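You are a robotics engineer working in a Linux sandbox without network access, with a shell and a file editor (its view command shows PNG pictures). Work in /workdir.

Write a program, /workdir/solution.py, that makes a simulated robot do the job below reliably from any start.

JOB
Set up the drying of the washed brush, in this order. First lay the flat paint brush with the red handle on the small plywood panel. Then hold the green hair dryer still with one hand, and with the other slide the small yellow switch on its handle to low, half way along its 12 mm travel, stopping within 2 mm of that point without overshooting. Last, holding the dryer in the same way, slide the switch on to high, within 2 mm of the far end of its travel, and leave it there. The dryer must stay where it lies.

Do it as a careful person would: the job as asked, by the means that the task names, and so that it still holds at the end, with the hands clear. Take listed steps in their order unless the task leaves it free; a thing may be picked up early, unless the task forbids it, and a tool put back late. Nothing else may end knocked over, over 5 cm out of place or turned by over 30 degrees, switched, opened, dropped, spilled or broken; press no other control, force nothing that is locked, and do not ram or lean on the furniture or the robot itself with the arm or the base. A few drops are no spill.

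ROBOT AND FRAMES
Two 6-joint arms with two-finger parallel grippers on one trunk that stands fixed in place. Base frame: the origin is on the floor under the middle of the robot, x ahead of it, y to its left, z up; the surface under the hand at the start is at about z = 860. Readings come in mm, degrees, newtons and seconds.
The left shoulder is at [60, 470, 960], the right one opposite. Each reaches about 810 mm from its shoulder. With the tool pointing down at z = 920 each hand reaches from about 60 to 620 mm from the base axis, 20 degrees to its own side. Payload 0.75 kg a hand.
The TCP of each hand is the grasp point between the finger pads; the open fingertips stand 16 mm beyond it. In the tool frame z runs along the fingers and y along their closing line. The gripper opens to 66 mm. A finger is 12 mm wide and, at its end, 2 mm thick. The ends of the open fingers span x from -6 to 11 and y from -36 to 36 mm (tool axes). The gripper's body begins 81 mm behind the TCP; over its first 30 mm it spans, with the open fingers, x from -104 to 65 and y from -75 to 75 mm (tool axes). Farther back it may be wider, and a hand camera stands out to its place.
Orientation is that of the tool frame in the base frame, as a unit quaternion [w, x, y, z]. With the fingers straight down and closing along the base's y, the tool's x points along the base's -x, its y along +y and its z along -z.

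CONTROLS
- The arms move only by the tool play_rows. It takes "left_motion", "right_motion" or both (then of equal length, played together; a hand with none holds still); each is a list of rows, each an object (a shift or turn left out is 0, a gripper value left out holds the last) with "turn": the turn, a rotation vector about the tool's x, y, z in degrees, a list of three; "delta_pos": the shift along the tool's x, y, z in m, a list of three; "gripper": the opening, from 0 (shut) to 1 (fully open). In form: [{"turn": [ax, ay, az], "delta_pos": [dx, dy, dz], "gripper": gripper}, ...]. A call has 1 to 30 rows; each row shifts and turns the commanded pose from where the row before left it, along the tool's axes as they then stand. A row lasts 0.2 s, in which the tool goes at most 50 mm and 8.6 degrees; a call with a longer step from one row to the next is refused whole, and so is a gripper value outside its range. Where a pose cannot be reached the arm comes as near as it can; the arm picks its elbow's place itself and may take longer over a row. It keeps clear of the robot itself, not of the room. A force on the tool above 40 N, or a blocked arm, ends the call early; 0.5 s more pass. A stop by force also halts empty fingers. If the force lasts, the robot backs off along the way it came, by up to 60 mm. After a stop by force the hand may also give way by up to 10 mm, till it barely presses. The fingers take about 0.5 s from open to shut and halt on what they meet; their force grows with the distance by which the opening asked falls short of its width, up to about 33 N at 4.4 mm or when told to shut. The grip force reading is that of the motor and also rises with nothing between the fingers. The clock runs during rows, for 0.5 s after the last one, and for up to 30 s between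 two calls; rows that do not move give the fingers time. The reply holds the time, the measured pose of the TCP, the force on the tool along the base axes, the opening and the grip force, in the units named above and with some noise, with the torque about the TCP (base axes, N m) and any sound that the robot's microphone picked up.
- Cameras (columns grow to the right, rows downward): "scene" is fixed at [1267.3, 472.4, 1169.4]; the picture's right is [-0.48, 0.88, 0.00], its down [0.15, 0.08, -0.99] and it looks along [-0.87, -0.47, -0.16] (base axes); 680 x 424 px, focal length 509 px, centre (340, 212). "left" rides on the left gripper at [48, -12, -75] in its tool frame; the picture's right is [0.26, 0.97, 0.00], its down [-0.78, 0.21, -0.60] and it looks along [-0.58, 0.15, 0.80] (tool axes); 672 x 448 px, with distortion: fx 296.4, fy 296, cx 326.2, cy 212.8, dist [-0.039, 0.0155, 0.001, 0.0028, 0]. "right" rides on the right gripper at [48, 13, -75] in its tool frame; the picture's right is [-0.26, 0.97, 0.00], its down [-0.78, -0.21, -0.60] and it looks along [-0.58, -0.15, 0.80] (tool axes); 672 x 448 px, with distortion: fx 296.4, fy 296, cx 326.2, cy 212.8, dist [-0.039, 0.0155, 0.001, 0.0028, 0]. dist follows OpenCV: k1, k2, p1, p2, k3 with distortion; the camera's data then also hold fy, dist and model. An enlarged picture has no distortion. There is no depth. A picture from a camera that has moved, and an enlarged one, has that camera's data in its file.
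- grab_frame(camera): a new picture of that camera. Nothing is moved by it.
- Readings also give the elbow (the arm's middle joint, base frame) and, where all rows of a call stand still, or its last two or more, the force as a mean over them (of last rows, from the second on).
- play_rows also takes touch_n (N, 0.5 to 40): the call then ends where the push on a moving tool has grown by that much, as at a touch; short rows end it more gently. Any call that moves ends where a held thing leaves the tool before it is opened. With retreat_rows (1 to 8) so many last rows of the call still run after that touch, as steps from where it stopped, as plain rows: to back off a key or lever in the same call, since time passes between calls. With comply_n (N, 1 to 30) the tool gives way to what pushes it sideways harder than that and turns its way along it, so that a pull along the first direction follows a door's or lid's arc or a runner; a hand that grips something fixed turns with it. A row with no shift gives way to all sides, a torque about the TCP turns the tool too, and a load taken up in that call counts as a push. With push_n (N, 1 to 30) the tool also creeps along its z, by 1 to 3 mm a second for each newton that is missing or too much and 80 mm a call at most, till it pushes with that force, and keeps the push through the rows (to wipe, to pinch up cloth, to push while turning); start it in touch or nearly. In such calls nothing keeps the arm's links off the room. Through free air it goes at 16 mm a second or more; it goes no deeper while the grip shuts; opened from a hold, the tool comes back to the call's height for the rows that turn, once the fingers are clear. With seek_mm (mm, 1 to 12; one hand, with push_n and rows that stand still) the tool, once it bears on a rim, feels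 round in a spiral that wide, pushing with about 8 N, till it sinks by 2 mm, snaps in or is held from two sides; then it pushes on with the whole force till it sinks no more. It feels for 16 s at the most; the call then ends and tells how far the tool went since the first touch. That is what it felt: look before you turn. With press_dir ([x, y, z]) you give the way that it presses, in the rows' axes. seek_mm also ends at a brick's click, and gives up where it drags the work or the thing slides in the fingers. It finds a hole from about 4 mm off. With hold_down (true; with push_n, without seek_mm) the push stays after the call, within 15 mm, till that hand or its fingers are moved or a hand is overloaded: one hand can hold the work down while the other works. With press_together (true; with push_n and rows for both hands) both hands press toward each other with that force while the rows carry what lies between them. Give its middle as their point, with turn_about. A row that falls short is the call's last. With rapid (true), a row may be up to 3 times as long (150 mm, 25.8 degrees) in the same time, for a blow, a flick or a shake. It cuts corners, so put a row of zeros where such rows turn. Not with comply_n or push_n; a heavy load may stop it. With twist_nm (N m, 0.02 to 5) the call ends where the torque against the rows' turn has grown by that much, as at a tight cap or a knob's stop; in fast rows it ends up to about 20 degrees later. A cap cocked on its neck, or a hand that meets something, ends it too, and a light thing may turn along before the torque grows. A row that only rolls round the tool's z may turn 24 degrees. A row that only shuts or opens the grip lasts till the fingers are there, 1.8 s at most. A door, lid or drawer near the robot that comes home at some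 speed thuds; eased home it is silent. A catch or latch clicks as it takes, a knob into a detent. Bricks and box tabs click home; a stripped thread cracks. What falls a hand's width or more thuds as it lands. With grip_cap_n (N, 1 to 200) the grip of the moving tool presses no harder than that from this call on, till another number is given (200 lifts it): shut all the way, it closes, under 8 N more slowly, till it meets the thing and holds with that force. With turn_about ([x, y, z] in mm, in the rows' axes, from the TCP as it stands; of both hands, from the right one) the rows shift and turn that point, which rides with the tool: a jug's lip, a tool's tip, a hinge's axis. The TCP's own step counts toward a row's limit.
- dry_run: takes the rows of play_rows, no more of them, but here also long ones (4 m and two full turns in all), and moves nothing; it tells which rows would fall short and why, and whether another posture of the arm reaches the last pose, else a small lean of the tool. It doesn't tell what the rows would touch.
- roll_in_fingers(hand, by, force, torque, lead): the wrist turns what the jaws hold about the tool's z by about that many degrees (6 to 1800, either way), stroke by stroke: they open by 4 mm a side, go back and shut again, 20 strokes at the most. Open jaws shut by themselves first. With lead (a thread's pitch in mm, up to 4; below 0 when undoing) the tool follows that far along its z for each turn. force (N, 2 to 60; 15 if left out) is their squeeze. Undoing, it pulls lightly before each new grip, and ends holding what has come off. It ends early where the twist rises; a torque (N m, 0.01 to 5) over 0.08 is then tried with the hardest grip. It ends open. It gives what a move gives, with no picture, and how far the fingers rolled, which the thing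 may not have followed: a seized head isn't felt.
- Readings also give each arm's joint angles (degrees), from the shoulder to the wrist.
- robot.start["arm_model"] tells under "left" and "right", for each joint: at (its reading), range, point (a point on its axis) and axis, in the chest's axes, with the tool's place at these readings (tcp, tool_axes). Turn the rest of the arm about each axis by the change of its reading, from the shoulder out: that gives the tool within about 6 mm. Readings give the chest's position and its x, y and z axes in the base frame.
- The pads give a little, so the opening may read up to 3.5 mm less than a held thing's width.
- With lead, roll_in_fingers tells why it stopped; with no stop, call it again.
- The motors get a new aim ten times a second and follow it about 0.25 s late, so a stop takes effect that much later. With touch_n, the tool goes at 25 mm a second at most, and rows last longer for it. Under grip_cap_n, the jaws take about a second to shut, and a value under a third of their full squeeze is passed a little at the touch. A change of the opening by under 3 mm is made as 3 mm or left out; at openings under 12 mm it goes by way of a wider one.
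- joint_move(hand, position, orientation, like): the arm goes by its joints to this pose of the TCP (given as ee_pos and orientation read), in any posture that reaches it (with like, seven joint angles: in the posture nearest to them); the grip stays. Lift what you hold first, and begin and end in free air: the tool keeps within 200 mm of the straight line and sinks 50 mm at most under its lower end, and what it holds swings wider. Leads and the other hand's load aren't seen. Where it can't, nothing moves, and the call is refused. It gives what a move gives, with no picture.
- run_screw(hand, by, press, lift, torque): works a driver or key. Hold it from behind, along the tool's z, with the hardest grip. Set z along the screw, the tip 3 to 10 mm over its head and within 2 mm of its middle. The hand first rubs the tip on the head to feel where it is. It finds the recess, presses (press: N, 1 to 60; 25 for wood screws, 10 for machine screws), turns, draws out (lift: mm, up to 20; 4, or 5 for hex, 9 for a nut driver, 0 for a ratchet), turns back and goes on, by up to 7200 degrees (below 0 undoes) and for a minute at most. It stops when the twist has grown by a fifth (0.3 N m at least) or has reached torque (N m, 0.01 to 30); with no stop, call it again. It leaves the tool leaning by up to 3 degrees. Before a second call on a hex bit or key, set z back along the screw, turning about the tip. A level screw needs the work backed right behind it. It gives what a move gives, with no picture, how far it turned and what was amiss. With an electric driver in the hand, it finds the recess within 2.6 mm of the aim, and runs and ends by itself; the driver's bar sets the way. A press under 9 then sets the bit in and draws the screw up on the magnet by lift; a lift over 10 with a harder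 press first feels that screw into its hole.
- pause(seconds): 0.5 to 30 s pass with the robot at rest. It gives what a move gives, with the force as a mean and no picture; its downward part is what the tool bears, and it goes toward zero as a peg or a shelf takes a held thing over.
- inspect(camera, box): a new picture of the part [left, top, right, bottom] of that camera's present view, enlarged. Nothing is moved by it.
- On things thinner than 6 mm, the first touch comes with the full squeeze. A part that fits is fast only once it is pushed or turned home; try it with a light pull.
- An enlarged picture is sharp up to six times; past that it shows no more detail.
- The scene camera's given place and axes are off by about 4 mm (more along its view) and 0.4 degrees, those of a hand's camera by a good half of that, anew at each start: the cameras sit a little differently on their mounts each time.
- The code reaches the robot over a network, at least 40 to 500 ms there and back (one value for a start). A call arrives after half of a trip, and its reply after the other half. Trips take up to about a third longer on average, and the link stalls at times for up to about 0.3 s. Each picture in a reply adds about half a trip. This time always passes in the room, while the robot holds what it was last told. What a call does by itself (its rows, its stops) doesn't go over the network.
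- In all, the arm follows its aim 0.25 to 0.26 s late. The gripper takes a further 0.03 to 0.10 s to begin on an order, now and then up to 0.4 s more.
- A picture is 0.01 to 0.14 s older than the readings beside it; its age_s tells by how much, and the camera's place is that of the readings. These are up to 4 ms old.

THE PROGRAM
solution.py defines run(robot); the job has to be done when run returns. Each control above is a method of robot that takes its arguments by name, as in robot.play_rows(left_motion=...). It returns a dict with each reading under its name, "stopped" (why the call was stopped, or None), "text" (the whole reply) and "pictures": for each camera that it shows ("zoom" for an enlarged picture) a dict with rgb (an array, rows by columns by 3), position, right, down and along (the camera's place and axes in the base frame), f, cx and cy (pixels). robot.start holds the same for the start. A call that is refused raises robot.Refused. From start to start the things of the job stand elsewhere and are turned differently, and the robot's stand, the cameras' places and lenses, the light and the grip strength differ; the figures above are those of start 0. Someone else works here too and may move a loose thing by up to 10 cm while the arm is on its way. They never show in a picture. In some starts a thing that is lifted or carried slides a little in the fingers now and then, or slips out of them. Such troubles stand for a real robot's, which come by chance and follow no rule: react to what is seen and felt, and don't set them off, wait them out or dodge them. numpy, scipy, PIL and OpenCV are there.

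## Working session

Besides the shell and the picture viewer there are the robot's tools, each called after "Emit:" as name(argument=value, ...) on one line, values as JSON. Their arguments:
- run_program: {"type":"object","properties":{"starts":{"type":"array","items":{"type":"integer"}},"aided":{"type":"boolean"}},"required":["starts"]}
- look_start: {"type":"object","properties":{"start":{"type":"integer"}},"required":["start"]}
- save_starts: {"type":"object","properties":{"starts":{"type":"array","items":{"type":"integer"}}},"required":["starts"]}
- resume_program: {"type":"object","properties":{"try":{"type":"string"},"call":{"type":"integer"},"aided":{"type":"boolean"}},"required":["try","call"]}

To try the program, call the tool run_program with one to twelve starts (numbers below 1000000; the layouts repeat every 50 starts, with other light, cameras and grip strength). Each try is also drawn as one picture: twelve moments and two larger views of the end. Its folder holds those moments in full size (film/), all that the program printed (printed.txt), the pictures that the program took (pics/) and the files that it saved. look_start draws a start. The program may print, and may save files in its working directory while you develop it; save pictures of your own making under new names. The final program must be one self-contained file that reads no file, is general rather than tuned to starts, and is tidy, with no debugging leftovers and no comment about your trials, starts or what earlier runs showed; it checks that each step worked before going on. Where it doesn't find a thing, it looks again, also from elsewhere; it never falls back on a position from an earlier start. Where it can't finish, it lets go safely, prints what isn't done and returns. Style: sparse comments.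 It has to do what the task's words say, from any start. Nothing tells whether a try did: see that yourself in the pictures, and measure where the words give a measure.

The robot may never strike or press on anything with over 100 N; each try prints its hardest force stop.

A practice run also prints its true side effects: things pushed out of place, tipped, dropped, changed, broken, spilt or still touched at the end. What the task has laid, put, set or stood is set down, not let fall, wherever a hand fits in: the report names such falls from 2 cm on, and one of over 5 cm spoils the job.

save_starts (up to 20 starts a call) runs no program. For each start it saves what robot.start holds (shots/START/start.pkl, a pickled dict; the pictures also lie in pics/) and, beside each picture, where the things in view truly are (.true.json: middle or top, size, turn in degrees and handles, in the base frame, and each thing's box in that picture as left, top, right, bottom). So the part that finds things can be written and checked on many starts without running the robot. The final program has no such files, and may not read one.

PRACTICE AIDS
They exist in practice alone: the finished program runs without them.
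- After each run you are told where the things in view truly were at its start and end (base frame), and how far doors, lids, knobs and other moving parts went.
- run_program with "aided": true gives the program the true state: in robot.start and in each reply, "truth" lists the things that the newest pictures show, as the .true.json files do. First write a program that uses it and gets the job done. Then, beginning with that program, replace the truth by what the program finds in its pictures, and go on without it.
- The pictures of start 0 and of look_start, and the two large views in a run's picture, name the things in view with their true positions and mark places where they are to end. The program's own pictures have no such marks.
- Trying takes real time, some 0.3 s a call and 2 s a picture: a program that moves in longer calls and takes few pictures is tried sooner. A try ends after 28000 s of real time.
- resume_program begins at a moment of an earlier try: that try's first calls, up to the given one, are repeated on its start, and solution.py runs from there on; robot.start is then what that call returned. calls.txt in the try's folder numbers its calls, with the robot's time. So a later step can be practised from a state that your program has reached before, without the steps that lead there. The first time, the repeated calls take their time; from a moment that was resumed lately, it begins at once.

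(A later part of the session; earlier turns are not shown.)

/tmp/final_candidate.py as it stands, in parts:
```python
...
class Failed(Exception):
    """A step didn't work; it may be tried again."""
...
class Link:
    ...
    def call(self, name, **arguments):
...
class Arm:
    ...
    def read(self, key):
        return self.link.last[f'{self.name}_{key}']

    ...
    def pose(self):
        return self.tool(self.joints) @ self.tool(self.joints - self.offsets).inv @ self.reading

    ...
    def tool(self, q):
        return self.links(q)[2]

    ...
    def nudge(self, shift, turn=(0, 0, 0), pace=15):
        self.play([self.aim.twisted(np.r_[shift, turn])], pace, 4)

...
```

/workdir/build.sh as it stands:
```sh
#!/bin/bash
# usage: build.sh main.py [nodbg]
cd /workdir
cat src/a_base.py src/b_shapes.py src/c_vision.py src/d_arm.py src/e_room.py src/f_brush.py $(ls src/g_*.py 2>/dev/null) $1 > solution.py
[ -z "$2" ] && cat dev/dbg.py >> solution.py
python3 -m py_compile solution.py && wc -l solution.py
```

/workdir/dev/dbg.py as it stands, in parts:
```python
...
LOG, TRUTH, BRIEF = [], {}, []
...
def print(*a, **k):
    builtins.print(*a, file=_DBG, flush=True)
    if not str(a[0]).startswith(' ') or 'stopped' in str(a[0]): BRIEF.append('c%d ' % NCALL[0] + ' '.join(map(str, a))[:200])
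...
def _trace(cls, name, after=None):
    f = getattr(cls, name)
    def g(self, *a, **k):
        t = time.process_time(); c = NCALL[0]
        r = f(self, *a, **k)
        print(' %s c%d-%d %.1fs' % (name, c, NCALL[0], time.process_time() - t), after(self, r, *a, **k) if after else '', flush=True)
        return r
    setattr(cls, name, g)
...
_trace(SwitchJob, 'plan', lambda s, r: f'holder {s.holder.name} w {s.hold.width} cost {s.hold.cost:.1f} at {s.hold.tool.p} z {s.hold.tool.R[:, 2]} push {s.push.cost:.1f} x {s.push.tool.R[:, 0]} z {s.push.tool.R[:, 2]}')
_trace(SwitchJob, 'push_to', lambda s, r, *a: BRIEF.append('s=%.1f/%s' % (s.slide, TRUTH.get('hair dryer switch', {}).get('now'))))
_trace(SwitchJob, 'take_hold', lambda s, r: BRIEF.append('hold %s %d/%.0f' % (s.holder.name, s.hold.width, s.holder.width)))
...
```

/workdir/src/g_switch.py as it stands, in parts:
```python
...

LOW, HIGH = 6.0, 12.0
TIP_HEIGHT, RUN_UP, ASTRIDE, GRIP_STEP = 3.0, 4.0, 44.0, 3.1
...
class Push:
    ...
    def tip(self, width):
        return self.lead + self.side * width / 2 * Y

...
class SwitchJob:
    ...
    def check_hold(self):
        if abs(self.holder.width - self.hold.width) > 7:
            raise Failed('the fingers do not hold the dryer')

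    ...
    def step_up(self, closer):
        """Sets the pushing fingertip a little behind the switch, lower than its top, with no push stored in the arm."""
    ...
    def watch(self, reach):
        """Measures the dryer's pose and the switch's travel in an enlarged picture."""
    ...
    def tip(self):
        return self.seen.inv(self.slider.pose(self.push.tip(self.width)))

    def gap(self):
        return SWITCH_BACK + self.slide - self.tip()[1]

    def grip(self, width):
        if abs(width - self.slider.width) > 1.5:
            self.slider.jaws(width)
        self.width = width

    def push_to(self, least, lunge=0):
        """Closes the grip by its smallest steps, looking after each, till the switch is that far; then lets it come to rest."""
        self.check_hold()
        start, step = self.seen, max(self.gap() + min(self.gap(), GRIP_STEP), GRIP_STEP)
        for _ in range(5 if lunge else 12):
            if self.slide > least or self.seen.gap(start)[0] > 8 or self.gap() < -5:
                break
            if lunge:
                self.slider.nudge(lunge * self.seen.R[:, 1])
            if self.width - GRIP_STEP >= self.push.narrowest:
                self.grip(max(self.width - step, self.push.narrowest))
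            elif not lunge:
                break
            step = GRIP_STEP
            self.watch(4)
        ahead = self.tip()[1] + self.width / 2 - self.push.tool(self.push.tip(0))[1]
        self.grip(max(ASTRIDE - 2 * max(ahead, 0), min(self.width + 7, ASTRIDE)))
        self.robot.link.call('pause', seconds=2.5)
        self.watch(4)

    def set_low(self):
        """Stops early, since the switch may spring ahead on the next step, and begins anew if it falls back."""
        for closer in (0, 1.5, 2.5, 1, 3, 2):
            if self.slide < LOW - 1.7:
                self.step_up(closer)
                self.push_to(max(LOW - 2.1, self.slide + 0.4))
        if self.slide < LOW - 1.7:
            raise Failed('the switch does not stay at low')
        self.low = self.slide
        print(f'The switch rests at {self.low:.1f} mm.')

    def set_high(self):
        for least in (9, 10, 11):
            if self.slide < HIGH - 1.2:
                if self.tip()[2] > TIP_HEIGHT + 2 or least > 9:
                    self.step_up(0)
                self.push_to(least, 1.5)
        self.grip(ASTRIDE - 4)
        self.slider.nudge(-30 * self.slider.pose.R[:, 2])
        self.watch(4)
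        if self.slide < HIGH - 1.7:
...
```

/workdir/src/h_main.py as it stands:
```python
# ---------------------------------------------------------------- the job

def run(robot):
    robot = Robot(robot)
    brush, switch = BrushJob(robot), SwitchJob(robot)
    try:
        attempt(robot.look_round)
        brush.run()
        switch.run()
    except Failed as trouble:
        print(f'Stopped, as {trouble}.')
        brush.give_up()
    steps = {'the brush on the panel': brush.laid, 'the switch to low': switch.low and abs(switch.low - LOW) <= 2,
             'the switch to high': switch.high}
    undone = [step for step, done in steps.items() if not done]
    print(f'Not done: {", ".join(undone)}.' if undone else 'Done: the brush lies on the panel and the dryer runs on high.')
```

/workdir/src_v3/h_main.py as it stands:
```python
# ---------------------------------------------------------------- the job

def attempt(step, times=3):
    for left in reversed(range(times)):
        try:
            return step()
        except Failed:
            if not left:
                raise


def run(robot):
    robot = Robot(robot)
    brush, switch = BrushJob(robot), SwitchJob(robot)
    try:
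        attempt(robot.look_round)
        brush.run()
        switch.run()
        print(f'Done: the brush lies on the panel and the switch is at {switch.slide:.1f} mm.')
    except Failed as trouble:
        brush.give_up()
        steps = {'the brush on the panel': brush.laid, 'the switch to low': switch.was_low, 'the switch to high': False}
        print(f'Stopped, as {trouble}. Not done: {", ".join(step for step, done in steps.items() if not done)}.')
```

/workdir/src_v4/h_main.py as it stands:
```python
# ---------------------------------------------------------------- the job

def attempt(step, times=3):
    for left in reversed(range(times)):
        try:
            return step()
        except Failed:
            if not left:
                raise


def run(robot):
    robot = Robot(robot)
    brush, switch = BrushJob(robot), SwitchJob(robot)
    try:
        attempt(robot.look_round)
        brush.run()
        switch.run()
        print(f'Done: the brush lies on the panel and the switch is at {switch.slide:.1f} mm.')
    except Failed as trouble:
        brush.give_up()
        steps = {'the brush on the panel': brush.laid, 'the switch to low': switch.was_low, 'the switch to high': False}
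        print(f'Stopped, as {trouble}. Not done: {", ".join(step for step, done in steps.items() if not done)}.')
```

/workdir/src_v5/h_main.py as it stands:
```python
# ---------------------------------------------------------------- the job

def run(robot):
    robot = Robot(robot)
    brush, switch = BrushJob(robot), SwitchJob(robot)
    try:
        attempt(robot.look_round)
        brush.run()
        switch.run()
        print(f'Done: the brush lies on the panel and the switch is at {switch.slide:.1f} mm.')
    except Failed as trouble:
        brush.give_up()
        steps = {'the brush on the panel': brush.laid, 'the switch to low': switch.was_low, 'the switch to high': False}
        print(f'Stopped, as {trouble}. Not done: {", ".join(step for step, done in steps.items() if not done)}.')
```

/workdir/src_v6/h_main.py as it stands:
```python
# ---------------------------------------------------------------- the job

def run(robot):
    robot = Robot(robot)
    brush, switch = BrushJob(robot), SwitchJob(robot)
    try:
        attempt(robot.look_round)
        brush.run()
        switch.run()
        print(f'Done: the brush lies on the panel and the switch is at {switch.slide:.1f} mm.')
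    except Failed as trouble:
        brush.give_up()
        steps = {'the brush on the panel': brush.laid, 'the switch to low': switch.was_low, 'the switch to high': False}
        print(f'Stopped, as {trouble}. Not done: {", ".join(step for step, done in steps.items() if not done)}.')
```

```bash
cd /workdir && ./build.sh src/h_main.py
```

```text
1517 solution.py
```

Emit:
run_program(starts=[28,78,178,125,129,21,255,72,73,74,77,70], aided=true)

```text
start 28: the program ran to its end; ended at 272 s after 191 calls; force stops 0; side effects: none; picture: runs/030_start28/film.png
truly, at the start (base frame, mm): paint brush middle [533.0, -438.0, 868.0], turned -58.0 degrees; plywood painting panel middle [429.0, 216.0, 869.0], turned 165.0 degrees; hair dryer middle [457.0, -67.0, 892.0], turned -134.0 degrees; hair dryer switch middle [416.0, -87.0, 911.0], slid to -0.0 (shut 0.0, open 12.0)
truly, at the end (base frame, mm): paint brush middle [423.0, 224.0, 886.0], turned 167.0 degrees; plywood painting panel middle [429.0, 215.0, 869.0], turned 166.0 degrees; hair dryer middle [455.0, -68.0, 892.0], turned -132.0 degrees; hair dryer switch middle [424.0, -97.0, 913.0], slid to 12.0 (shut 0.0, open 12.0); hair dryer impeller middle [467.0, -153.0, 900.0], turned to 295212.8 degrees (shut 0.0, open 360.0)
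truly, parts that move: hair dryer switch slides from 0 (shut) to 12 (open) mm: -0 at the start, -0 to 12 on the way, 12 at the end; hair dryer impeller turns from 0 (shut) to 360 (open) degrees: -0.7 at the start, -0.7 to 295213 on the way, 295213 at the end
right handle | left ferrule | laid c84 | hold left 54/57 | s=3.8/3.8 | s=3.9/3.9 | s=5.8/5.8 | c170 The switch rests at 5.8 mm. | s=12.1/12.0 | c182 The switch rests at 12.0 mm. | c191 Done: the brush lies on the panel and the dryer runs on high.

start 78: the program ran to its end; ended at 243 s after 160 calls; force stops 0; side effects: none; picture: runs/030_start78/film.png
truly, at the start (base frame, mm): paint brush middle [533.0, -438.0, 868.0], turned -58.0 degrees; plywood painting panel middle [429.0, 216.0, 869.0], turned 165.0 degrees; hair dryer middle [457.0, -67.0, 892.0], turned -134.0 degrees; hair dryer switch middle [416.0, -87.0, 911.0], slid to -0.0 (shut 0.0, open 12.0)
truly, at the end (base frame, mm): paint brush middle [434.0, 227.0, 886.0], turned 11.0 degrees; plywood painting panel middle [429.0, 216.0, 869.0], turned 166.0 degrees; hair dryer middle [455.0, -68.0, 892.0], turned -132.0 degrees; hair dryer switch middle [424.0, -96.0, 913.0], slid to 12.0 (shut 0.0, open 12.0); hair dryer impeller middle [466.0, -153.0, 900.0], turned to 263748.6 degrees (shut 0.0, open 360.0)
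truly, parts that move: hair dryer switch slides from 0 (shut) to 12 (open) mm: -0 at the start, -0 to 12 on the way, 12 at the end; hair dryer impeller turns from 0 (shut) to 360 (open) degrees: -0.7 at the start, -0.7 to 263749 on the way, 263749 at the end
right handle | left ferrule | laid c85 | hold left 54/56 | s=4.4/4.4 | c133 The switch rests at 4.4 mm. | s=12.0/12.0 | c151 The switch rests at 11.9 mm. | c160 Done: the brush lies on the panel and the dryer runs on high.

start 178: the program ran to its end; ended at 244 s after 156 calls; force stops 0; side effects: none; picture: runs/030_start178/film.png
truly, at the start (base frame, mm): paint brush middle [533.0, -438.0, 868.0], turned -58.0 degrees; plywood painting panel middle [429.0, 216.0, 869.0], turned 165.0 degrees; hair dryer middle [457.0, -67.0, 892.0], turned -134.0 degrees; hair dryer switch middle [416.0, -87.0, 911.0], slid to -0.0 (shut 0.0, open 12.0)
truly, at the end (base frame, mm): paint brush middle [426.0, 223.0, 886.0], turned 167.0 degrees; plywood painting panel middle [428.0, 213.0, 869.0], turned 166.0 degrees; hair dryer middle [455.0, -69.0, 892.0], turned -131.0 degrees; hair dryer switch middle [424.0, -99.0, 913.0], slid to 12.0 (shut 0.0, open 12.0); hair dryer impeller middle [467.0, -155.0, 900.0], turned to 249348.7 degrees (shut 0.0, open 360.0)
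truly, parts that move: hair dryer switch slides from 0 (shut) to 12 (open) mm: -0 at the start, -0 to 12 on the way, 12 at the end; hair dryer impeller turns from 0 (shut) to 360 (open) degrees: -0.7 at the start, -0.7 to 249349 on the way, 249349 at the end
right handle | left ferrule | laid c84 | hold left 54/56 | s=4.4/4.3 | c132 The switch rests at 4.4 mm. | s=12.0/12.0 | c147 The switch rests at 12.0 mm. | c156 Done: the brush lies on the panel and the dryer runs on high.

start 125: the program ran to its end; ended at 268 s after 179 calls; force stops 0; side effects: none; picture: runs/030_start125/film.png
truly, at the start (base frame, mm): paint brush middle [554.0, -420.0, 868.0], turned 145.0 degrees; plywood painting panel middle [521.0, 125.0, 869.0], turned -83.0 degrees; hair dryer middle [532.0, -169.0, 891.0], turned 104.0 degrees; hair dryer switch middle [537.0, -125.0, 910.0], slid to -0.0 (shut 0.0, open 12.0)
truly, at the end (base frame, mm): paint brush middle [523.0, 123.0, 886.0], turned -82.0 degrees; plywood painting panel middle [518.0, 125.0, 869.0], turned -83.0 degrees; hair dryer middle [530.0, -173.0, 891.0], turned 103.0 degrees; hair dryer switch middle [525.0, -131.0, 912.0], slid to 12.0 (shut 0.0, open 12.0)
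truly, parts that move: hair dryer switch slides from 0 (shut) to 12 (open) mm: -0 at the start, -0 to 12 on the way, 12 at the end
right ferrule | left handle | laid c86 | hold left 0/0 | s=4.6/4.7 | c159 The switch rests at 4.6 mm. | s=11.9/12.0 | c171 The switch rests at 12.0 mm. | c179 Done: the brush lies on the panel and the dryer runs on high.

start 129: the program ran to its end; ended at 210 s after 149 calls; force stops 0; side effects: none; picture: runs/030_start129/film.png
truly, at the start (base frame, mm): paint brush middle [432.0, -365.0, 868.0], turned -42.0 degrees; plywood painting panel middle [487.0, 232.0, 869.0], turned 100.0 degrees; hair dryer middle [455.0, -152.0, 891.0], turned 88.0 degrees; hair dryer impeller middle [391.0, -93.0, 900.0], turned to -1.6 degrees (shut 0.0, open 360.0)
truly, at the end (base frame, mm): paint brush middle [475.0, 301.0, 886.0], turned -80.0 degrees; plywood painting panel middle [467.0, 290.0, 869.0], turned 101.0 degrees; hair dryer middle [454.0, -151.0, 891.0], turned 87.0 degrees; hair dryer switch middle [460.0, -110.0, 912.0], slid to 12.0 (shut 0.0, open 12.0); spray can cap middle [635.0, 550.0, 1034.0], turned -80.0 degrees; hair dryer impeller middle [391.0, -92.0, 900.0], turned to 210251.9 degrees (shut 0.0, open 360.0)
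truly, parts that move: hair dryer impeller turns from 0 (shut) to 360 (open) degrees: -1.6 at the start, -1.6 to 210252 on the way, 210252 at the end; hair dryer switch slides from 0 (shut) to 12 (open) mm: -0 at the start, -0 to 12 on the way, 12 at the end; spray nozzle slides from 0 (shut) to 3 (open) mm: -0 at the start, -0 to -0 on the way, -0 at the end
right ferrule | left handle | laid c80 | hold right 54/56 | s=4.6/4.1 | c122 The switch rests at 4.6 mm. | s=12.1/12.0 | c139 The switch rests at 12.0 mm. | c149 Done: the brush lies on the panel and the dryer runs on high.

start 21: the program ran to its end; ended at 273 s after 175 calls; force stops 0; side effects: none; picture: runs/030_start21/film.png
truly, at the start (base frame, mm): paint brush middle [453.0, -377.0, 868.0], turned 151.0 degrees; plywood painting panel middle [442.0, 181.0, 869.0], turned 160.0 degrees; hair dryer middle [370.0, -118.0, 891.0], turned 10.0 degrees; hair dryer switch middle [414.0, -126.0, 910.0], slid to -0.0 (shut 0.0, open 12.0); hair dryer impeller middle [415.0, -44.0, 900.0], turned to -0.6 degrees (shut 0.0, open 360.0)
truly, at the end (base frame, mm): paint brush middle [436.0, 184.0, 886.0], turned 160.0 degrees; plywood painting panel middle [442.0, 183.0, 869.0], turned 160.0 degrees; hair dryer middle [370.0, -117.0, 890.0], turned 10.0 degrees; hair dryer switch middle [411.0, -114.0, 913.0], slid to 12.0 (shut 0.0, open 12.0)
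truly, parts that move: hair dryer switch slides from 0 (shut) to 12 (open) mm: -0 at the start, -0 to 12 on the way, 12 at the end; hair dryer impeller turns from 0 (shut) to 360 (open) degrees: -0.6 at the start, -0.6 to 183325 on the way, 183325 at the end
right handle | left ferrule | laid c85 | hold left 54/56 | s=4.2/4.1 | s=4.7/4.3 | c151 The switch rests at 4.7 mm. | s=12.2/12.0 | c166 The switch rests at 12.1 mm. | c175 Done: the brush lies on the panel and the dryer runs on high.

start 255: the program ran to its end; ended at 281 s after 213 calls; force stops 0; side effects: none; picture: runs/030_start255/film.png
truly, at the start (base frame, mm): paint brush middle [483.0, -467.0, 868.0], turned 138.0 degrees; plywood painting panel middle [464.0, 196.0, 869.0], turned -80.0 degrees; hair dryer middle [564.0, -240.0, 891.0], turned 91.0 degrees; hair dryer switch middle [578.0, -198.0, 911.0], slid to -0.0 (shut 0.0, open 12.0); spray can cap middle [635.0, 450.0, 1034.0], turned -80.0 degrees; spray nozzle middle [597.0, 622.0, 1008.0], slid to -0.0 (shut 0.0, open 3.0); black spray can middle [635.0, 450.0, 943.0], turned -80.0 degrees; webbing spray can middle [597.0, 622.0, 929.0], turned -53.0 degrees; spray can cap middle [770.0, 415.0, 1034.0], turned -105.0 degrees; grey painted glass shard middle [421.0, 806.0, 865.0], turned -90.0 degrees; white spray can middle [770.0, 415.0, 943.0], turned -105.0 degrees; white painted glass shard middle [478.0, 805.0, 865.0], turned -90.0 degrees; shard tray middle [450.0, 850.0, 877.0], turned -90.0 degrees
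truly, at the end (base frame, mm): paint brush middle [464.0, 203.0, 886.0], turned 102.0 degrees; plywood painting panel middle [463.0, 196.0, 869.0], turned -80.0 degrees; hair dryer middle [566.0, -241.0, 891.0], turned 92.0 degrees; hair dryer switch middle [568.0, -199.0, 912.0], slid to 12.0 (shut 0.0, open 12.0); spray can cap middle [635.0, 450.0, 1034.0], turned -80.0 degrees; black spray can middle [635.0, 450.0, 943.0], turned -80.0 degrees; hair dryer impeller middle [498.0, -187.0, 900.0], turned to 223860.1 degrees (shut 0.0, open 360.0); spray can cap middle [770.0, 415.0, 1034.0], turned -105.0 degrees
truly, parts that move: hair dryer switch slides from 0 (shut) to 12 (open) mm: -0 at the start, -0 to 12 on the way, 12 at the end; spray nozzle slides from 0 (shut) to 3 (open) mm: -0 at the start, -0 to -0 on the way, -0 at the end; hair dryer impeller turns from 0 (shut) to 360 (open) degrees: -1.5 at the start, -1.5 to 223860 on the way, 223860 at the end
c23 Brush: the brush is not where the right hand saw it. | right handle | left ferrule | laid c103 | c112 Switch: the dryer is not where the left hand saw it. | hold left 0/0 | s=4.4/4.3 | c190 The switch rests at 4.4 mm. | s=12.1/12.0 | c205 The switch rests at 12.0 mm. | c213 Done: the brush lies on the panel and the dryer runs on high.

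start 72: the program ran to its end; ended at 212 s after 145 calls; force stops 0; side effects: none; picture: runs/030_start72/film.png
truly, at the start (base frame, mm): paint brush middle [432.0, -373.0, 868.0], turned -100.0 degrees; plywood painting panel middle [453.0, 275.0, 869.0], turned -106.0 degrees; hair dryer middle [469.0, -105.0, 888.0], turned -85.0 degrees; hair dryer switch middle [457.0, -145.0, 914.0], slid to -0.0 (shut 0.0, open 12.0)
truly, at the end (base frame, mm): paint brush middle [455.0, 267.0, 886.0], turned 74.0 degrees; plywood painting panel middle [452.0, 275.0, 869.0], turned -106.0 degrees; hair dryer middle [469.0, -105.0, 888.0], turned -85.0 degrees; hair dryer switch middle [469.0, -144.0, 915.0], slid to 12.0 (shut 0.0, open 12.0); black spray can middle [635.0, 550.0, 943.0], turned -80.0 degrees; webbing spray can middle [597.0, 722.0, 929.0], turned -53.0 degrees; hair dryer impeller middle [539.0, -153.0, 906.0], turned to 331355.6 degrees (shut 0.0, open 360.0)
truly, parts that move: hair dryer switch slides from 0 (shut) to 12 (open) mm: -0 at the start, -0 to 12 on the way, 12 at the end; hair dryer impeller turns from 0 (shut) to 360 (open) degrees: -1.8 at the start, -1.8 to 331356 on the way, 331356 at the end; spray nozzle slides from 0 (shut) to 3 (open) mm: -0 at the start, -0 to -0 on the way, -0 at the end
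right handle | left ferrule | laid c75 | hold left 54/57 | s=5.1/5.1 | c118 The switch rests at 5.1 mm. | s=11.9/12.0 | c135 The switch rests at 11.9 mm. | c145 Done: the brush lies on the panel and the dryer runs on high.

start 73: the program ran to its end; ended at 368 s after 292 calls; force stops 0; side effects: none; picture: runs/030_start73/film.png
truly, at the start (base frame, mm): paint brush middle [537.0, -322.0, 868.0], turned 18.0 degrees; plywood painting panel middle [448.0, 279.0, 869.0], turned -20.0 degrees; hair dryer middle [448.0, -60.0, 891.0], turned 114.0 degrees; hair dryer switch middle [445.0, -15.0, 910.0], slid to -0.0 (shut 0.0, open 12.0)
truly, at the end (base frame, mm): paint brush middle [432.0, 344.0, 886.0], turned 152.0 degrees; plywood painting panel middle [431.0, 342.0, 869.0], turned -16.0 degrees; hair dryer middle [447.0, -60.0, 891.0], turned 112.0 degrees; hair dryer switch middle [435.0, -20.0, 912.0], slid to 12.0 (shut 0.0, open 12.0)
truly, parts that move: hair dryer switch slides from 0 (shut) to 12 (open) mm: -0 at the start, -0 to 12 on the way, 12 at the end; spray nozzle slides from 0 (shut) to 3 (open) mm: -0 at the start, -0 to -0 on the way, -0 at the end; hair dryer impeller turns from 0 (shut) to 360 (open) degrees: -1.6 at the start, -1.6 to -1.6 on the way, -1.6 at the end
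right handle | left ferrule | laid c81 | hold right 54/56 | s=-0.0/0.0 | s=4.0/4.0 | s=4.0/4.0 | s=5.1/5.1 | c223 The switch rests at 5.1 mm. | s=5.5/5.4 | s=7.0/6.9 | s=12.2/12.0 | c283 The switch rests at 12.0 mm. | c292 Done: the brush lies on the panel and the dryer runs on high.

start 74: the program ran to its end; ended at 209 s after 153 calls; force stops 0; side effects: none; picture: runs/030_start74/film.png
truly, at the start (base frame, mm): paint brush middle [496.0, -431.0, 868.0], turned -39.0 degrees; plywood painting panel middle [426.0, 237.0, 869.0], turned 153.0 degrees; hair dryer middle [459.0, -115.0, 891.0], turned 55.0 degrees; hair dryer switch middle [496.0, -90.0, 911.0], slid to -0.0 (shut 0.0, open 12.0)
truly, at the end (base frame, mm): paint brush middle [430.0, 233.0, 886.0], turned -53.0 degrees; plywood painting panel middle [428.0, 239.0, 869.0], turned 152.0 degrees; hair dryer middle [460.0, -115.0, 891.0], turned 56.0 degrees; hair dryer switch middle [486.0, -82.0, 912.0], slid to 12.0 (shut 0.0, open 12.0)
truly, parts that move: hair dryer switch slides from 0 (shut) to 12 (open) mm: -0 at the start, -0 to 12 on the way, 12 at the end
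right ferrule | left handle | laid c84 | hold left 54/56 | s=5.7/5.8 | c128 The switch rests at 5.7 mm. | s=12.0/12.0 | c143 The switch rests at 11.9 mm. | c153 Done: the brush lies on the panel and the dryer runs on high.

start 77: the program ran to its end; ended at 333 s after 203 calls; force stops 0; side effects: none; picture: runs/030_start77/film.png
truly, at the start (base frame, mm): paint brush middle [494.0, -411.0, 868.0], turned 179.0 degrees; plywood painting panel middle [456.0, 300.0, 869.0], turned 0.0 degrees; hair dryer middle [394.0, -67.0, 888.0], turned -14.0 degrees; hair dryer switch middle [427.0, -91.0, 914.0], slid to -0.0 (shut 0.0, open 12.0); hair dryer impeller middle [462.0, -17.0, 906.0], turned to -1.4 degrees (shut 0.0, open 360.0)
truly, at the end (base frame, mm): paint brush middle [455.0, 296.0, 886.0], turned 177.0 degrees; plywood painting panel middle [456.0, 302.0, 869.0], turned 0.0 degrees; hair dryer middle [395.0, -67.0, 888.0], turned -14.0 degrees; hair dryer switch middle [432.0, -80.0, 915.0], slid to 12.0 (shut 0.0, open 12.0)
truly, parts that move: hair dryer switch slides from 0 (shut) to 12 (open) mm: -0 at the start, -0 to 12 on the way, 12 at the end; hair dryer impeller turns from 0 (shut) to 360 (open) degrees: -1.4 at the start, -1.5 to 337548 on the way, 337548 at the end; spray nozzle slides from 0 (shut) to 3 (open) mm: -0 at the start, -0 to -0 on the way, -0 at the end
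right handle | left ferrule | laid c82 | hold left 54/56 | s=4.2/4.1 | s=4.2/4.2 | s=5.7/5.7 | c176 The switch rests at 5.7 mm. | s=12.0/12.0 | c194 The switch rests at 12.0 mm. | c203 Done: the brush lies on the panel and the dryer runs on high.

start 70: the program ran to its end; ended at 247 s after 159 calls; force stops 0; side effects: none; picture: runs/030_start70/film.png
truly, at the start (base frame, mm): paint brush middle [526.0, -357.0, 868.0], turned 35.0 degrees; plywood painting panel middle [444.0, 305.0, 869.0], turned 45.0 degrees; hair dryer middle [508.0, -112.0, 891.0], turned 103.0 degrees; hair dryer switch middle [514.0, -68.0, 910.0], slid to -0.0 (shut 0.0, open 12.0)
truly, at the end (base frame, mm): paint brush middle [447.0, 307.0, 886.0], turned 42.0 degrees; plywood painting panel middle [440.0, 310.0, 869.0], turned 43.0 degrees; hair dryer middle [506.0, -111.0, 891.0], turned 101.0 degrees; hair dryer switch middle [501.0, -69.0, 912.0], slid to 12.0 (shut 0.0, open 12.0)
truly, parts that move: hair dryer switch slides from 0 (shut) to 12 (open) mm: -0 at the start, -0 to 12 on the way, 12 at the end; hair dryer impeller turns from 0 (shut) to 360 (open) degrees: -1.3 at the start, -1.3 to -1.3 on the way, -1.3 at the end
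right ferrule | left handle | laid c80 | hold right 54/56 | s=7.6/7.6 | c133 The switch rests at 7.6 mm. | s=12.2/12.0 | c150 The switch rests at 12.0 mm. | c159 Done: the brush lies on the panel and the dryer runs on high.
```

```bash
cd /workdir && cat > dev/steps.py <<'E'
import sys,re
for d in sys.argv[1:]:
    out=[]
    for l in open(d+'/dbg.txt'):
        if l.startswith(' watch'):
            m=re.search(r'w ([\d.]+)/([\d.]+) tip \[(.*?)\] s ([-\d.]+) true ([-\d.None]+)',l)
            t=[float(v) for v in m[3].split()]
            if t[2]<8: out.append('%s(y%.1f z%.0f) %s/%s'%(m[2],t[1],t[2],m[4][:-1],m[5]))
        if l.startswith(' push_to'): out.append('\n     ')
        if 'rests at' in l: out.append('OK\n     ')
    print(d[5:],'\n     ',' | '.join(out))
E
python3 dev/steps.py runs/030_start{70,73,129,21,28,77} runs/029_start25 runs/025_start{108,110}; grep -h ' plan' runs/030_start{70,73,129,21,28,77}/dbg.txt
```

```text
030_start70 
      44.1(y-10.2 z2) 0.0/-0.0 | 36.9(y-6.7 z2) 0.1/0.0 | 33.8(y-6.5 z2) 0.2/0.2 | 31.2(y-5.8 z2) 0.4/0.4 | 28.5(y-5.2 z2) 0.9/0.9 | 24.7(y-4.8 z2) 1.6/1.9 | 21.7(y-3.7 z2) 2.6/2.9 | 19.0(y-2.5 z2) 3.7/4.1 | 16.0(y0.8 z3) 7.1/7.4 | 44.1(y-12.1 z2) 7.6/7.6 | 
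      | OK
      | 27.7(y-4.0 z2) 7.7/7.6 | 24.7(y-1.9 z2) 7.6/7.7 | 21.7(y1.8 z2) 8.2/8.2 | 18.2(y4.1 z2) 11.8/11.9 | 40.3(y-6.4 z2) 12.1/12.0 | 
      | 40.3(y-5.5 z1) 11.9/12.0 | OK
     
030_start73 
      43.9(y-11.0 z2) -0.0/-0.0 | 36.6(y-7.7 z2) -0.0/-0.0 | 33.7(y-7.4 z2) -0.0/-0.0 | 31.0(y-5.4 z2) 0.1/0.2 | 27.1(y-4.8 z2) 1.2/1.2 | 24.1(y-4.8 z2) 1.0/1.0 | 21.4(y-4.2 z2) 1.4/1.5 | 17.8(y-2.9 z2) 2.9/3.1 | 43.2(y-7.4 z2) -0.0/0.0 | 
      | 43.6(y-8.9 z5) -0.0/-0.0 | 43.6(y-8.7 z2) -0.0/-0.0 | 37.6(y-6.9 z2) -0.0/0.0 | 34.6(y-6.8 z2) -0.0/-0.0 | 31.7(y-5.6 z2) 0.4/0.4 | 28.7(y-5.6 z2) 0.3/0.4 | 25.7(y-5.3 z2) 0.4/0.5 | 23.1(y-5.1 z2) 0.5/0.6 | 19.1(y-2.4 z2) 3.5/3.6 | 16.5(y-1.9 z2) 4.2/4.2 | 44.2(y-6.9 z2) 3.9/4.0 | 
      | 41.2(y-7.8 z3) -0.0/0.0 | 38.3(y-6.9 z2) -0.0/0.0 | 35.3(y-6.1 z2) -0.0/0.0 | 32.0(y-5.5 z2) 0.4/0.4 | 29.4(y-5.2 z2) 0.1/0.5 | 26.1(y-4.5 z2) 1.3/1.3 | 23.4(y-4.2 z2) 1.4/1.4 | 19.5(y-3.5 z2) 2.4/2.4 | 16.5(y-1.8 z2) 4.2/4.2 | 44.2(y-7.0 z2) 3.9/4.0 | 
      | 44.6(y-9.8 z4) -0.0/0.0 | 36.6(y-7.5 z3) -0.0/0.0 | 33.7(y-6.0 z3) -0.0/0.0 | 30.7(y-5.5 z3) 0.3/0.3 | 27.7(y-4.8 z2) 0.8/0.9 | 23.8(y-3.9 z2) 2.1/2.2 | 21.1(y-2.5 z2) 3.5/3.5 | 18.2(y-0.8 z2) 5.1/5.0 | 43.9(y-13.2 z2) 5.0/5.1 | 
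      | OK
      | 29.0(y-6.0 z2) 5.0/5.1 | 26.1(y-3.0 z2) 5.0/5.1 | 23.1(y-2.6 z2) 5.1/5.0 | 20.5(y-2.0 z2) 5.1/5.0 | 17.2(y-0.3 z2) 5.4/5.4 | 44.2(y-6.5 z2) 5.5/5.4 | 
      | 38.0(y-4.1 z2) 5.5/5.4 | 32.0(y-2.7 z2) 5.5/5.4 | 29.0(y-1.4 z2) 5.5/5.4 | 26.1(y-1.0 z2) 5.5/5.4 | 23.4(y-0.0 z2) 5.7/5.6 | 20.1(y0.4 z1) 7.0/6.9 | 43.9(y-2.5 z2) 7.0/6.9 | 
      | 37.0(y-4.8 z4) 8.3/8.2 | 27.1(y0.9 z2) 12.1/12.0 | 37.6(y-1.3 z2) 12.1/12.0 | 
      | 40.6(y-6.0 z5) 11.9/12.0 | OK
     
030_start129 
      44.1(y-11.2 z3) 0.2/-0.0 | 36.1(y-7.4 z3) 0.5/-0.0 | 33.1(y-5.8 z3) 0.8/0.4 | 30.0(y-4.9 z3) 1.5/1.1 | 26.2(y-3.5 z1) 3.1/2.8 | 23.6(y-1.9 z1) 4.7/4.3 | 44.5(y-12.3 z2) 4.6/4.1 | 
      | OK
      | 30.0(y-5.5 z1) 4.2/4.0 | 27.0(y-2.2 z0) 4.5/4.1 | 24.3(y0.4 z1) 6.9/6.6 | 20.9(y3.1 z1) 12.2/11.9 | 38.8(y-5.2 z1) 12.1/12.0 | 
      | 38.8(y-4.4 z2) 12.0/12.0 | OK
     
030_start21 
      43.9(y-9.5 z3) 0.0/-0.0 | 37.9(y-6.6 z2) 0.0/-0.0 | 35.3(y-5.7 z1) 0.5/0.4 | 32.6(y-4.7 z1) 1.1/1.1 | 29.0(y-3.5 z1) 2.6/2.5 | 25.7(y-2.1 z1) 4.2/4.2 | 44.4(y-10.9 z2) 4.1/4.1 | 
      | 41.3(y-9.0 z3) 0.1/0.0 | 37.2(y-6.9 z3) 0.2/0.0 | 34.6(y-5.8 z3) 0.4/0.3 | 31.7(y-4.8 z2) 1.2/1.3 | 27.8(y-3.4 z1) 2.9/3.0 | 25.0(y-2.0 z1) 4.2/4.4 | 43.7(y-11.3 z2) 4.7/4.3 | 
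      | OK
      | 31.7(y-5.1 z1) 4.1/4.2 | 28.1(y-2.3 z1) 4.2/4.3 | 25.0(y1.8 z1) 11.7/12.0 | 37.9(y-3.6 z1) 12.2/12.0 | 
      | OK
     
030_start28 
      44.0(y-9.2 z4) -0.0/-0.0 | 38.9(y-6.8 z2) 0.0/-0.0 | 36.2(y-5.8 z2) 0.4/0.4 | 32.6(y-4.6 z2) 1.8/1.8 | 30.2(y-2.1 z2) 4.0/3.9 | 41.9(y-10.2 z2) 3.8/3.8 | 
      | 42.1(y-8.5 z3) 0.0/0.0 | 38.2(y-6.7 z3) 0.1/0.1 | 35.3(y-6.1 z3) 0.4/0.4 | 32.8(y-5.5 z3) 0.7/0.6 | 29.2(y-3.8 z3) 2.8/2.5 | 26.2(y-2.1 z4) 4.5/4.1 | 44.0(y-13.7 z3) 3.8/3.9 | 
      | 41.0(y-7.3 z2) 0.1/0.0 | 38.8(y-5.5 z2) 0.7/0.7 | 36.7(y-3.9 z2) 1.8/1.7 | 32.4(y-0.8 z2) 5.6/5.5 | 39.2(y-5.1 z2) 5.8/5.8 | 
      | OK
      | 32.3(y0.4 z2) 6.6/6.5 | 28.6(y3.1 z2) 12.1/12.0 | 35.3(y-1.8 z2) 12.0/12.0 | 
      | OK
     
030_start77 
      44.0(y-11.0 z2) 0.0/-0.0 | 35.6(y-7.2 z1) 0.0/-0.0 | 32.9(y-6.3 z1) 0.3/0.3 | 30.0(y-4.6 z1) 1.8/1.8 | 27.2(y-2.1 z1) 4.5/4.2 | 44.0(y-11.1 z2) 4.1/4.1 | 
      | 44.0(y-9.9 z4) 0.2/0.0 | 36.0(y-6.4 z3) 0.1/0.0 | 33.2(y-5.3 z3) 0.8/0.8 | 29.5(y-4.4 z2) 1.9/1.9 | 26.7(y-2.0 z2) 4.3/4.3 | 43.5(y-11.7 z2) 4.2/4.2 | 
      | 40.6(y-8.1 z2) 0.1/0.1 | 37.7(y-6.4 z1) 0.1/0.2 | 35.0(y-4.6 z1) 1.6/1.6 | 32.2(y-2.6 z1) 3.5/3.5 | 28.0(y-1.6 z1) 5.7/5.7 | 41.0(y-8.3 z2) 5.7/5.7 | 
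      | OK
      | 30.9(y-2.9 z1) 5.7/5.7 | 27.7(y-0.7 z1) 5.7/5.7 | 24.5(y1.7 z2) 8.2/8.2 | 21.3(y4.8 z1) 11.9/12.0 | 35.6(y-2.3 z2) 11.9/12.0 | 
      | OK
     
029_start25 
      44.0(y-10.5 z4) -0.1/-0.0 | 37.0(y-8.4 z4) -0.0/-0.0 | 34.0(y-6.9 z4) -0.0/0.0 | 31.2(y-5.6 z4) 0.9/1.1 | 27.3(y-4.1 z4) 2.7/2.9 | 24.4(y-2.6 z3) 4.4/4.4 | 44.4(y-12.4 z3) 4.1/4.3 | 
      | 41.2(y-10.0 z3) -0.0/0.0 | 36.3(y-6.5 z2) 0.3/0.4 | 33.6(y-4.7 z2) 1.9/2.1 | 29.8(y-2.5 z2) 4.8/5.0 | 41.4(y-10.9 z2) 4.8/5.0 | 
      | OK
      | 29.7(y-1.5 z2) 5.5/5.7 | 26.3(y1.0 z2) 11.8/12.0 | 37.8(y-7.5 z2) 11.9/12.0 | 
      | 40.9(y-2.3 z3) 11.8/12.0 | OK
     
025_start108 
      44.1(y-10.2 z2) 0.1/-0.0 | 35.9(y-7.2 z1) 0.1/-0.0 | 32.9(y-6.2 z1) 0.1/-0.0 | 29.8(y-5.1 z1) 0.9/0.8 | 27.2(y-4.2 z1) 1.6/1.5 | 24.3(y-4.0 z1) 1.6/1.6 | 20.5(y-3.5 z1) 2.4/2.4 | 17.7(y-1.9 z1) 3.7/4.0 | 43.5(y-13.7 z1) 4.1/3.8 | 
      | 43.5(y-9.1 z4) 0.1/0.0 | 36.7(y-6.5 z3) 0.1/0.0 | 33.8(y-5.4 z2) 0.5/0.5 | 31.0(y-4.1 z2) 1.7/1.7 | 27.9(y-2.7 z2) 2.8/3.1 | 25.1(y-1.1 z2) 4.6/4.6 | 44.1(y-10.2 z1) 4.7/4.5 | 
      | 27.2(y-0.9 z2) 5.0/5.1 | 24.1(y1.4 z2) 7.2/7.2 | 21.1(y5.2 z3) 11.9/12.0 | 36.1(y-2.0 z2) 11.9/12.0 | 
      | 40.1(y-8.7 z6) 12.0/12.0
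025_start110 
      44.1(y-8.2 z4) 0.2/-0.0 | 39.9(y-6.8 z3) 0.2/0.0 | 37.0(y-6.4 z2) 0.3/0.1 | 34.0(y-6.0 z2) 0.5/0.3 | 31.3(y-5.5 z1) 0.7/0.6 | 28.1(y-5.1 z1) 1.1/0.9 | 24.4(y-4.3 z1) 2.3/2.1 | 21.4(y-3.2 z1) 3.2/3.1 | 18.9(y-1.9 z1) 4.4/4.2 | 43.7(y-10.5 z1) 4.1/4.1 | 
      | 43.9(y-10.3 z2) 0.0/0.0 | 34.9(y-7.3 z1) 0.1/0.1 | 31.9(y-6.6 z1) 0.3/0.2 | 29.4(y-6.0 z1) 0.7/0.6 | 25.4(y-4.8 z1) 2.3/2.3 | 22.7(y-3.1 z1) 4.1/4.0 | 19.5(y-2.0 z1) 5.7/5.6 | 43.7(y-14.9 z2) 5.5/5.6 | 
      | 17.4(y-1.1 z1) 7.8/7.9 | 17.4(y-1.0 z1) 7.9/7.9 | 17.4(y-0.0 z1) 8.0/8.2 | 17.4(y2.1 z1) 11.8/11.9 | 43.5(y-10.5 z1) 11.9/12.0 | 
      | 40.3(y-16.1 z5) 11.8/12.0
 plan c80-87 4.4s holder right w 54 cost 0.0 at [-111.7   79.   -13.5] z [ 0.5 -0.  -0.9] push 3.8 x [-0.7 -0.1  0.7] z [-0.7  0.1 -0.7]
 plan c81-90 6.6s holder right w 54 cost 0.0 at [-111.7   79.   -13.5] z [ 0.5 -0.  -0.9] push 0.7 x [ 0.9  0.  -0.4] z [-0.4 -0.  -0.9]
 plan c80-87 5.9s holder right w 54 cost 0.0 at [-111.7   79.   -13.5] z [ 0.5 -0.  -0.9] push 6.7 x [-0.5 -0.2  0.8] z [-0.8 -0.  -0.6]
 plan c85-92 4.8s holder left w 54 cost 0.4 at [-111.7   79.6  -13.6] z [ 0.5 -0.2 -0.8] push 0.0 x [1. 0. 0.] z [ 0. -0. -1.]
 plan c84-91 6.1s holder left w 54 cost 1.1 at [-111.7   77.2  -14.2] z [ 0.5  0.6 -0.6] push 0.1 x [ 1.   0.  -0.1] z [-0.1 -0.  -1. ]
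 plan c82-91 7.7s holder left w 54 cost 0.0 at [-111.7   79.   -13.5] z [ 0.5 -0.  -0.9] push 0.0 x [1. 0. 0.] z [ 0. -0. -1.]
```

```bash
cd /workdir && python3 - <<'E'
p='src/g_switch.py'
s=open(p).read()
a=s.index("    def push_to(")
s=s[:a]+'''    def push_to(self, least, lunge=0):
        """Closes the grip by its smallest steps, looking after each, till the switch is that far."""
        self.check_hold()
        start, step = self.seen, max(self.gap() + min(self.gap(), GRIP_STEP), GRIP_STEP)
        for _ in range(5 if lunge else 12):
            if self.slide > least or self.seen.gap(start)[0] > 8 or self.gap() < -5:
                break
            if lunge:
                self.slider.nudge(lunge * self.seen.R[:, 1])
            if self.width - GRIP_STEP >= self.push.narrowest:
                self.grip(max(self.width - step, self.push.narrowest))
            elif not lunge:
                break
            step = GRIP_STEP
            self.watch(4)

    def let_rest(self):
        ahead = self.tip()[1] + self.width / 2 - self.push.tool(self.push.tip(0))[1]
        self.grip(max(ASTRIDE - 2 * max(ahead, 0), min(self.width + 7, ASTRIDE)))
        self.robot.link.call('pause', seconds=2.5)
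        self.watch(4)

    def ease_to_low(self):
        """Eases off once the switch is over its catch, since the push stored in the arm would fling it past low."""
        for _ in range(3):
            self.push_to(LOW - 1.1 if self.slide > CATCH else CATCH + 0.2)
            if not CATCH < self.slide < LOW - 1.1:
                break
            self.grip(self.width + 7)
            self.watch(4)

    def set_low(self):
        for closer in (0, 1.5, 2.5, 1, 3):
            self.step_up(closer)
            self.ease_to_low()
            self.let_rest()
            if self.slide > LOW - 1.4:
                self.low = self.slide
                print(f'The switch rests at {self.low:.1f} mm.')
                return
        raise Failed('the switch does not stay at low')

    def set_high(self):
        for least in (9, 10, 11):
            if self.slide < HIGH - 1.2:
                if self.tip()[2] > TIP_HEIGHT + 2 or least > 9:
                    self.step_up(0)
                self.push_to(least, 1.5)
                self.let_rest()
        self.grip(ASTRIDE - 4)
        self.slider.nudge(-30 * self.slider.pose.R[:, 2])
        self.watch(4)
        if self.slide < HIGH - 1.7:
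            raise Failed('the switch does not stay at high')
        self.high = self.slide
        print(f'The switch rests at {self.high:.1f} mm.')


'''
s=s.replace("LOW, HIGH = 6.0, 12.0","CATCH, LOW, HIGH = 3.5, 6.0, 12.0")
open(p,'w').write(s)
p='dev/dbg.py'
s=open(p).read()
s=s.replace("_trace(SwitchJob, 'push_to',","_trace(SwitchJob, 'push_to', lambda s, r, *a: len(a) == 1 and BRIEF.append('(%.1f)' % s.slide))\n_trace(SwitchJob, 'let_rest',")
open(p,'w').write(s)
E
./build.sh src/h_main.py
```

```text
1530 solution.py
```

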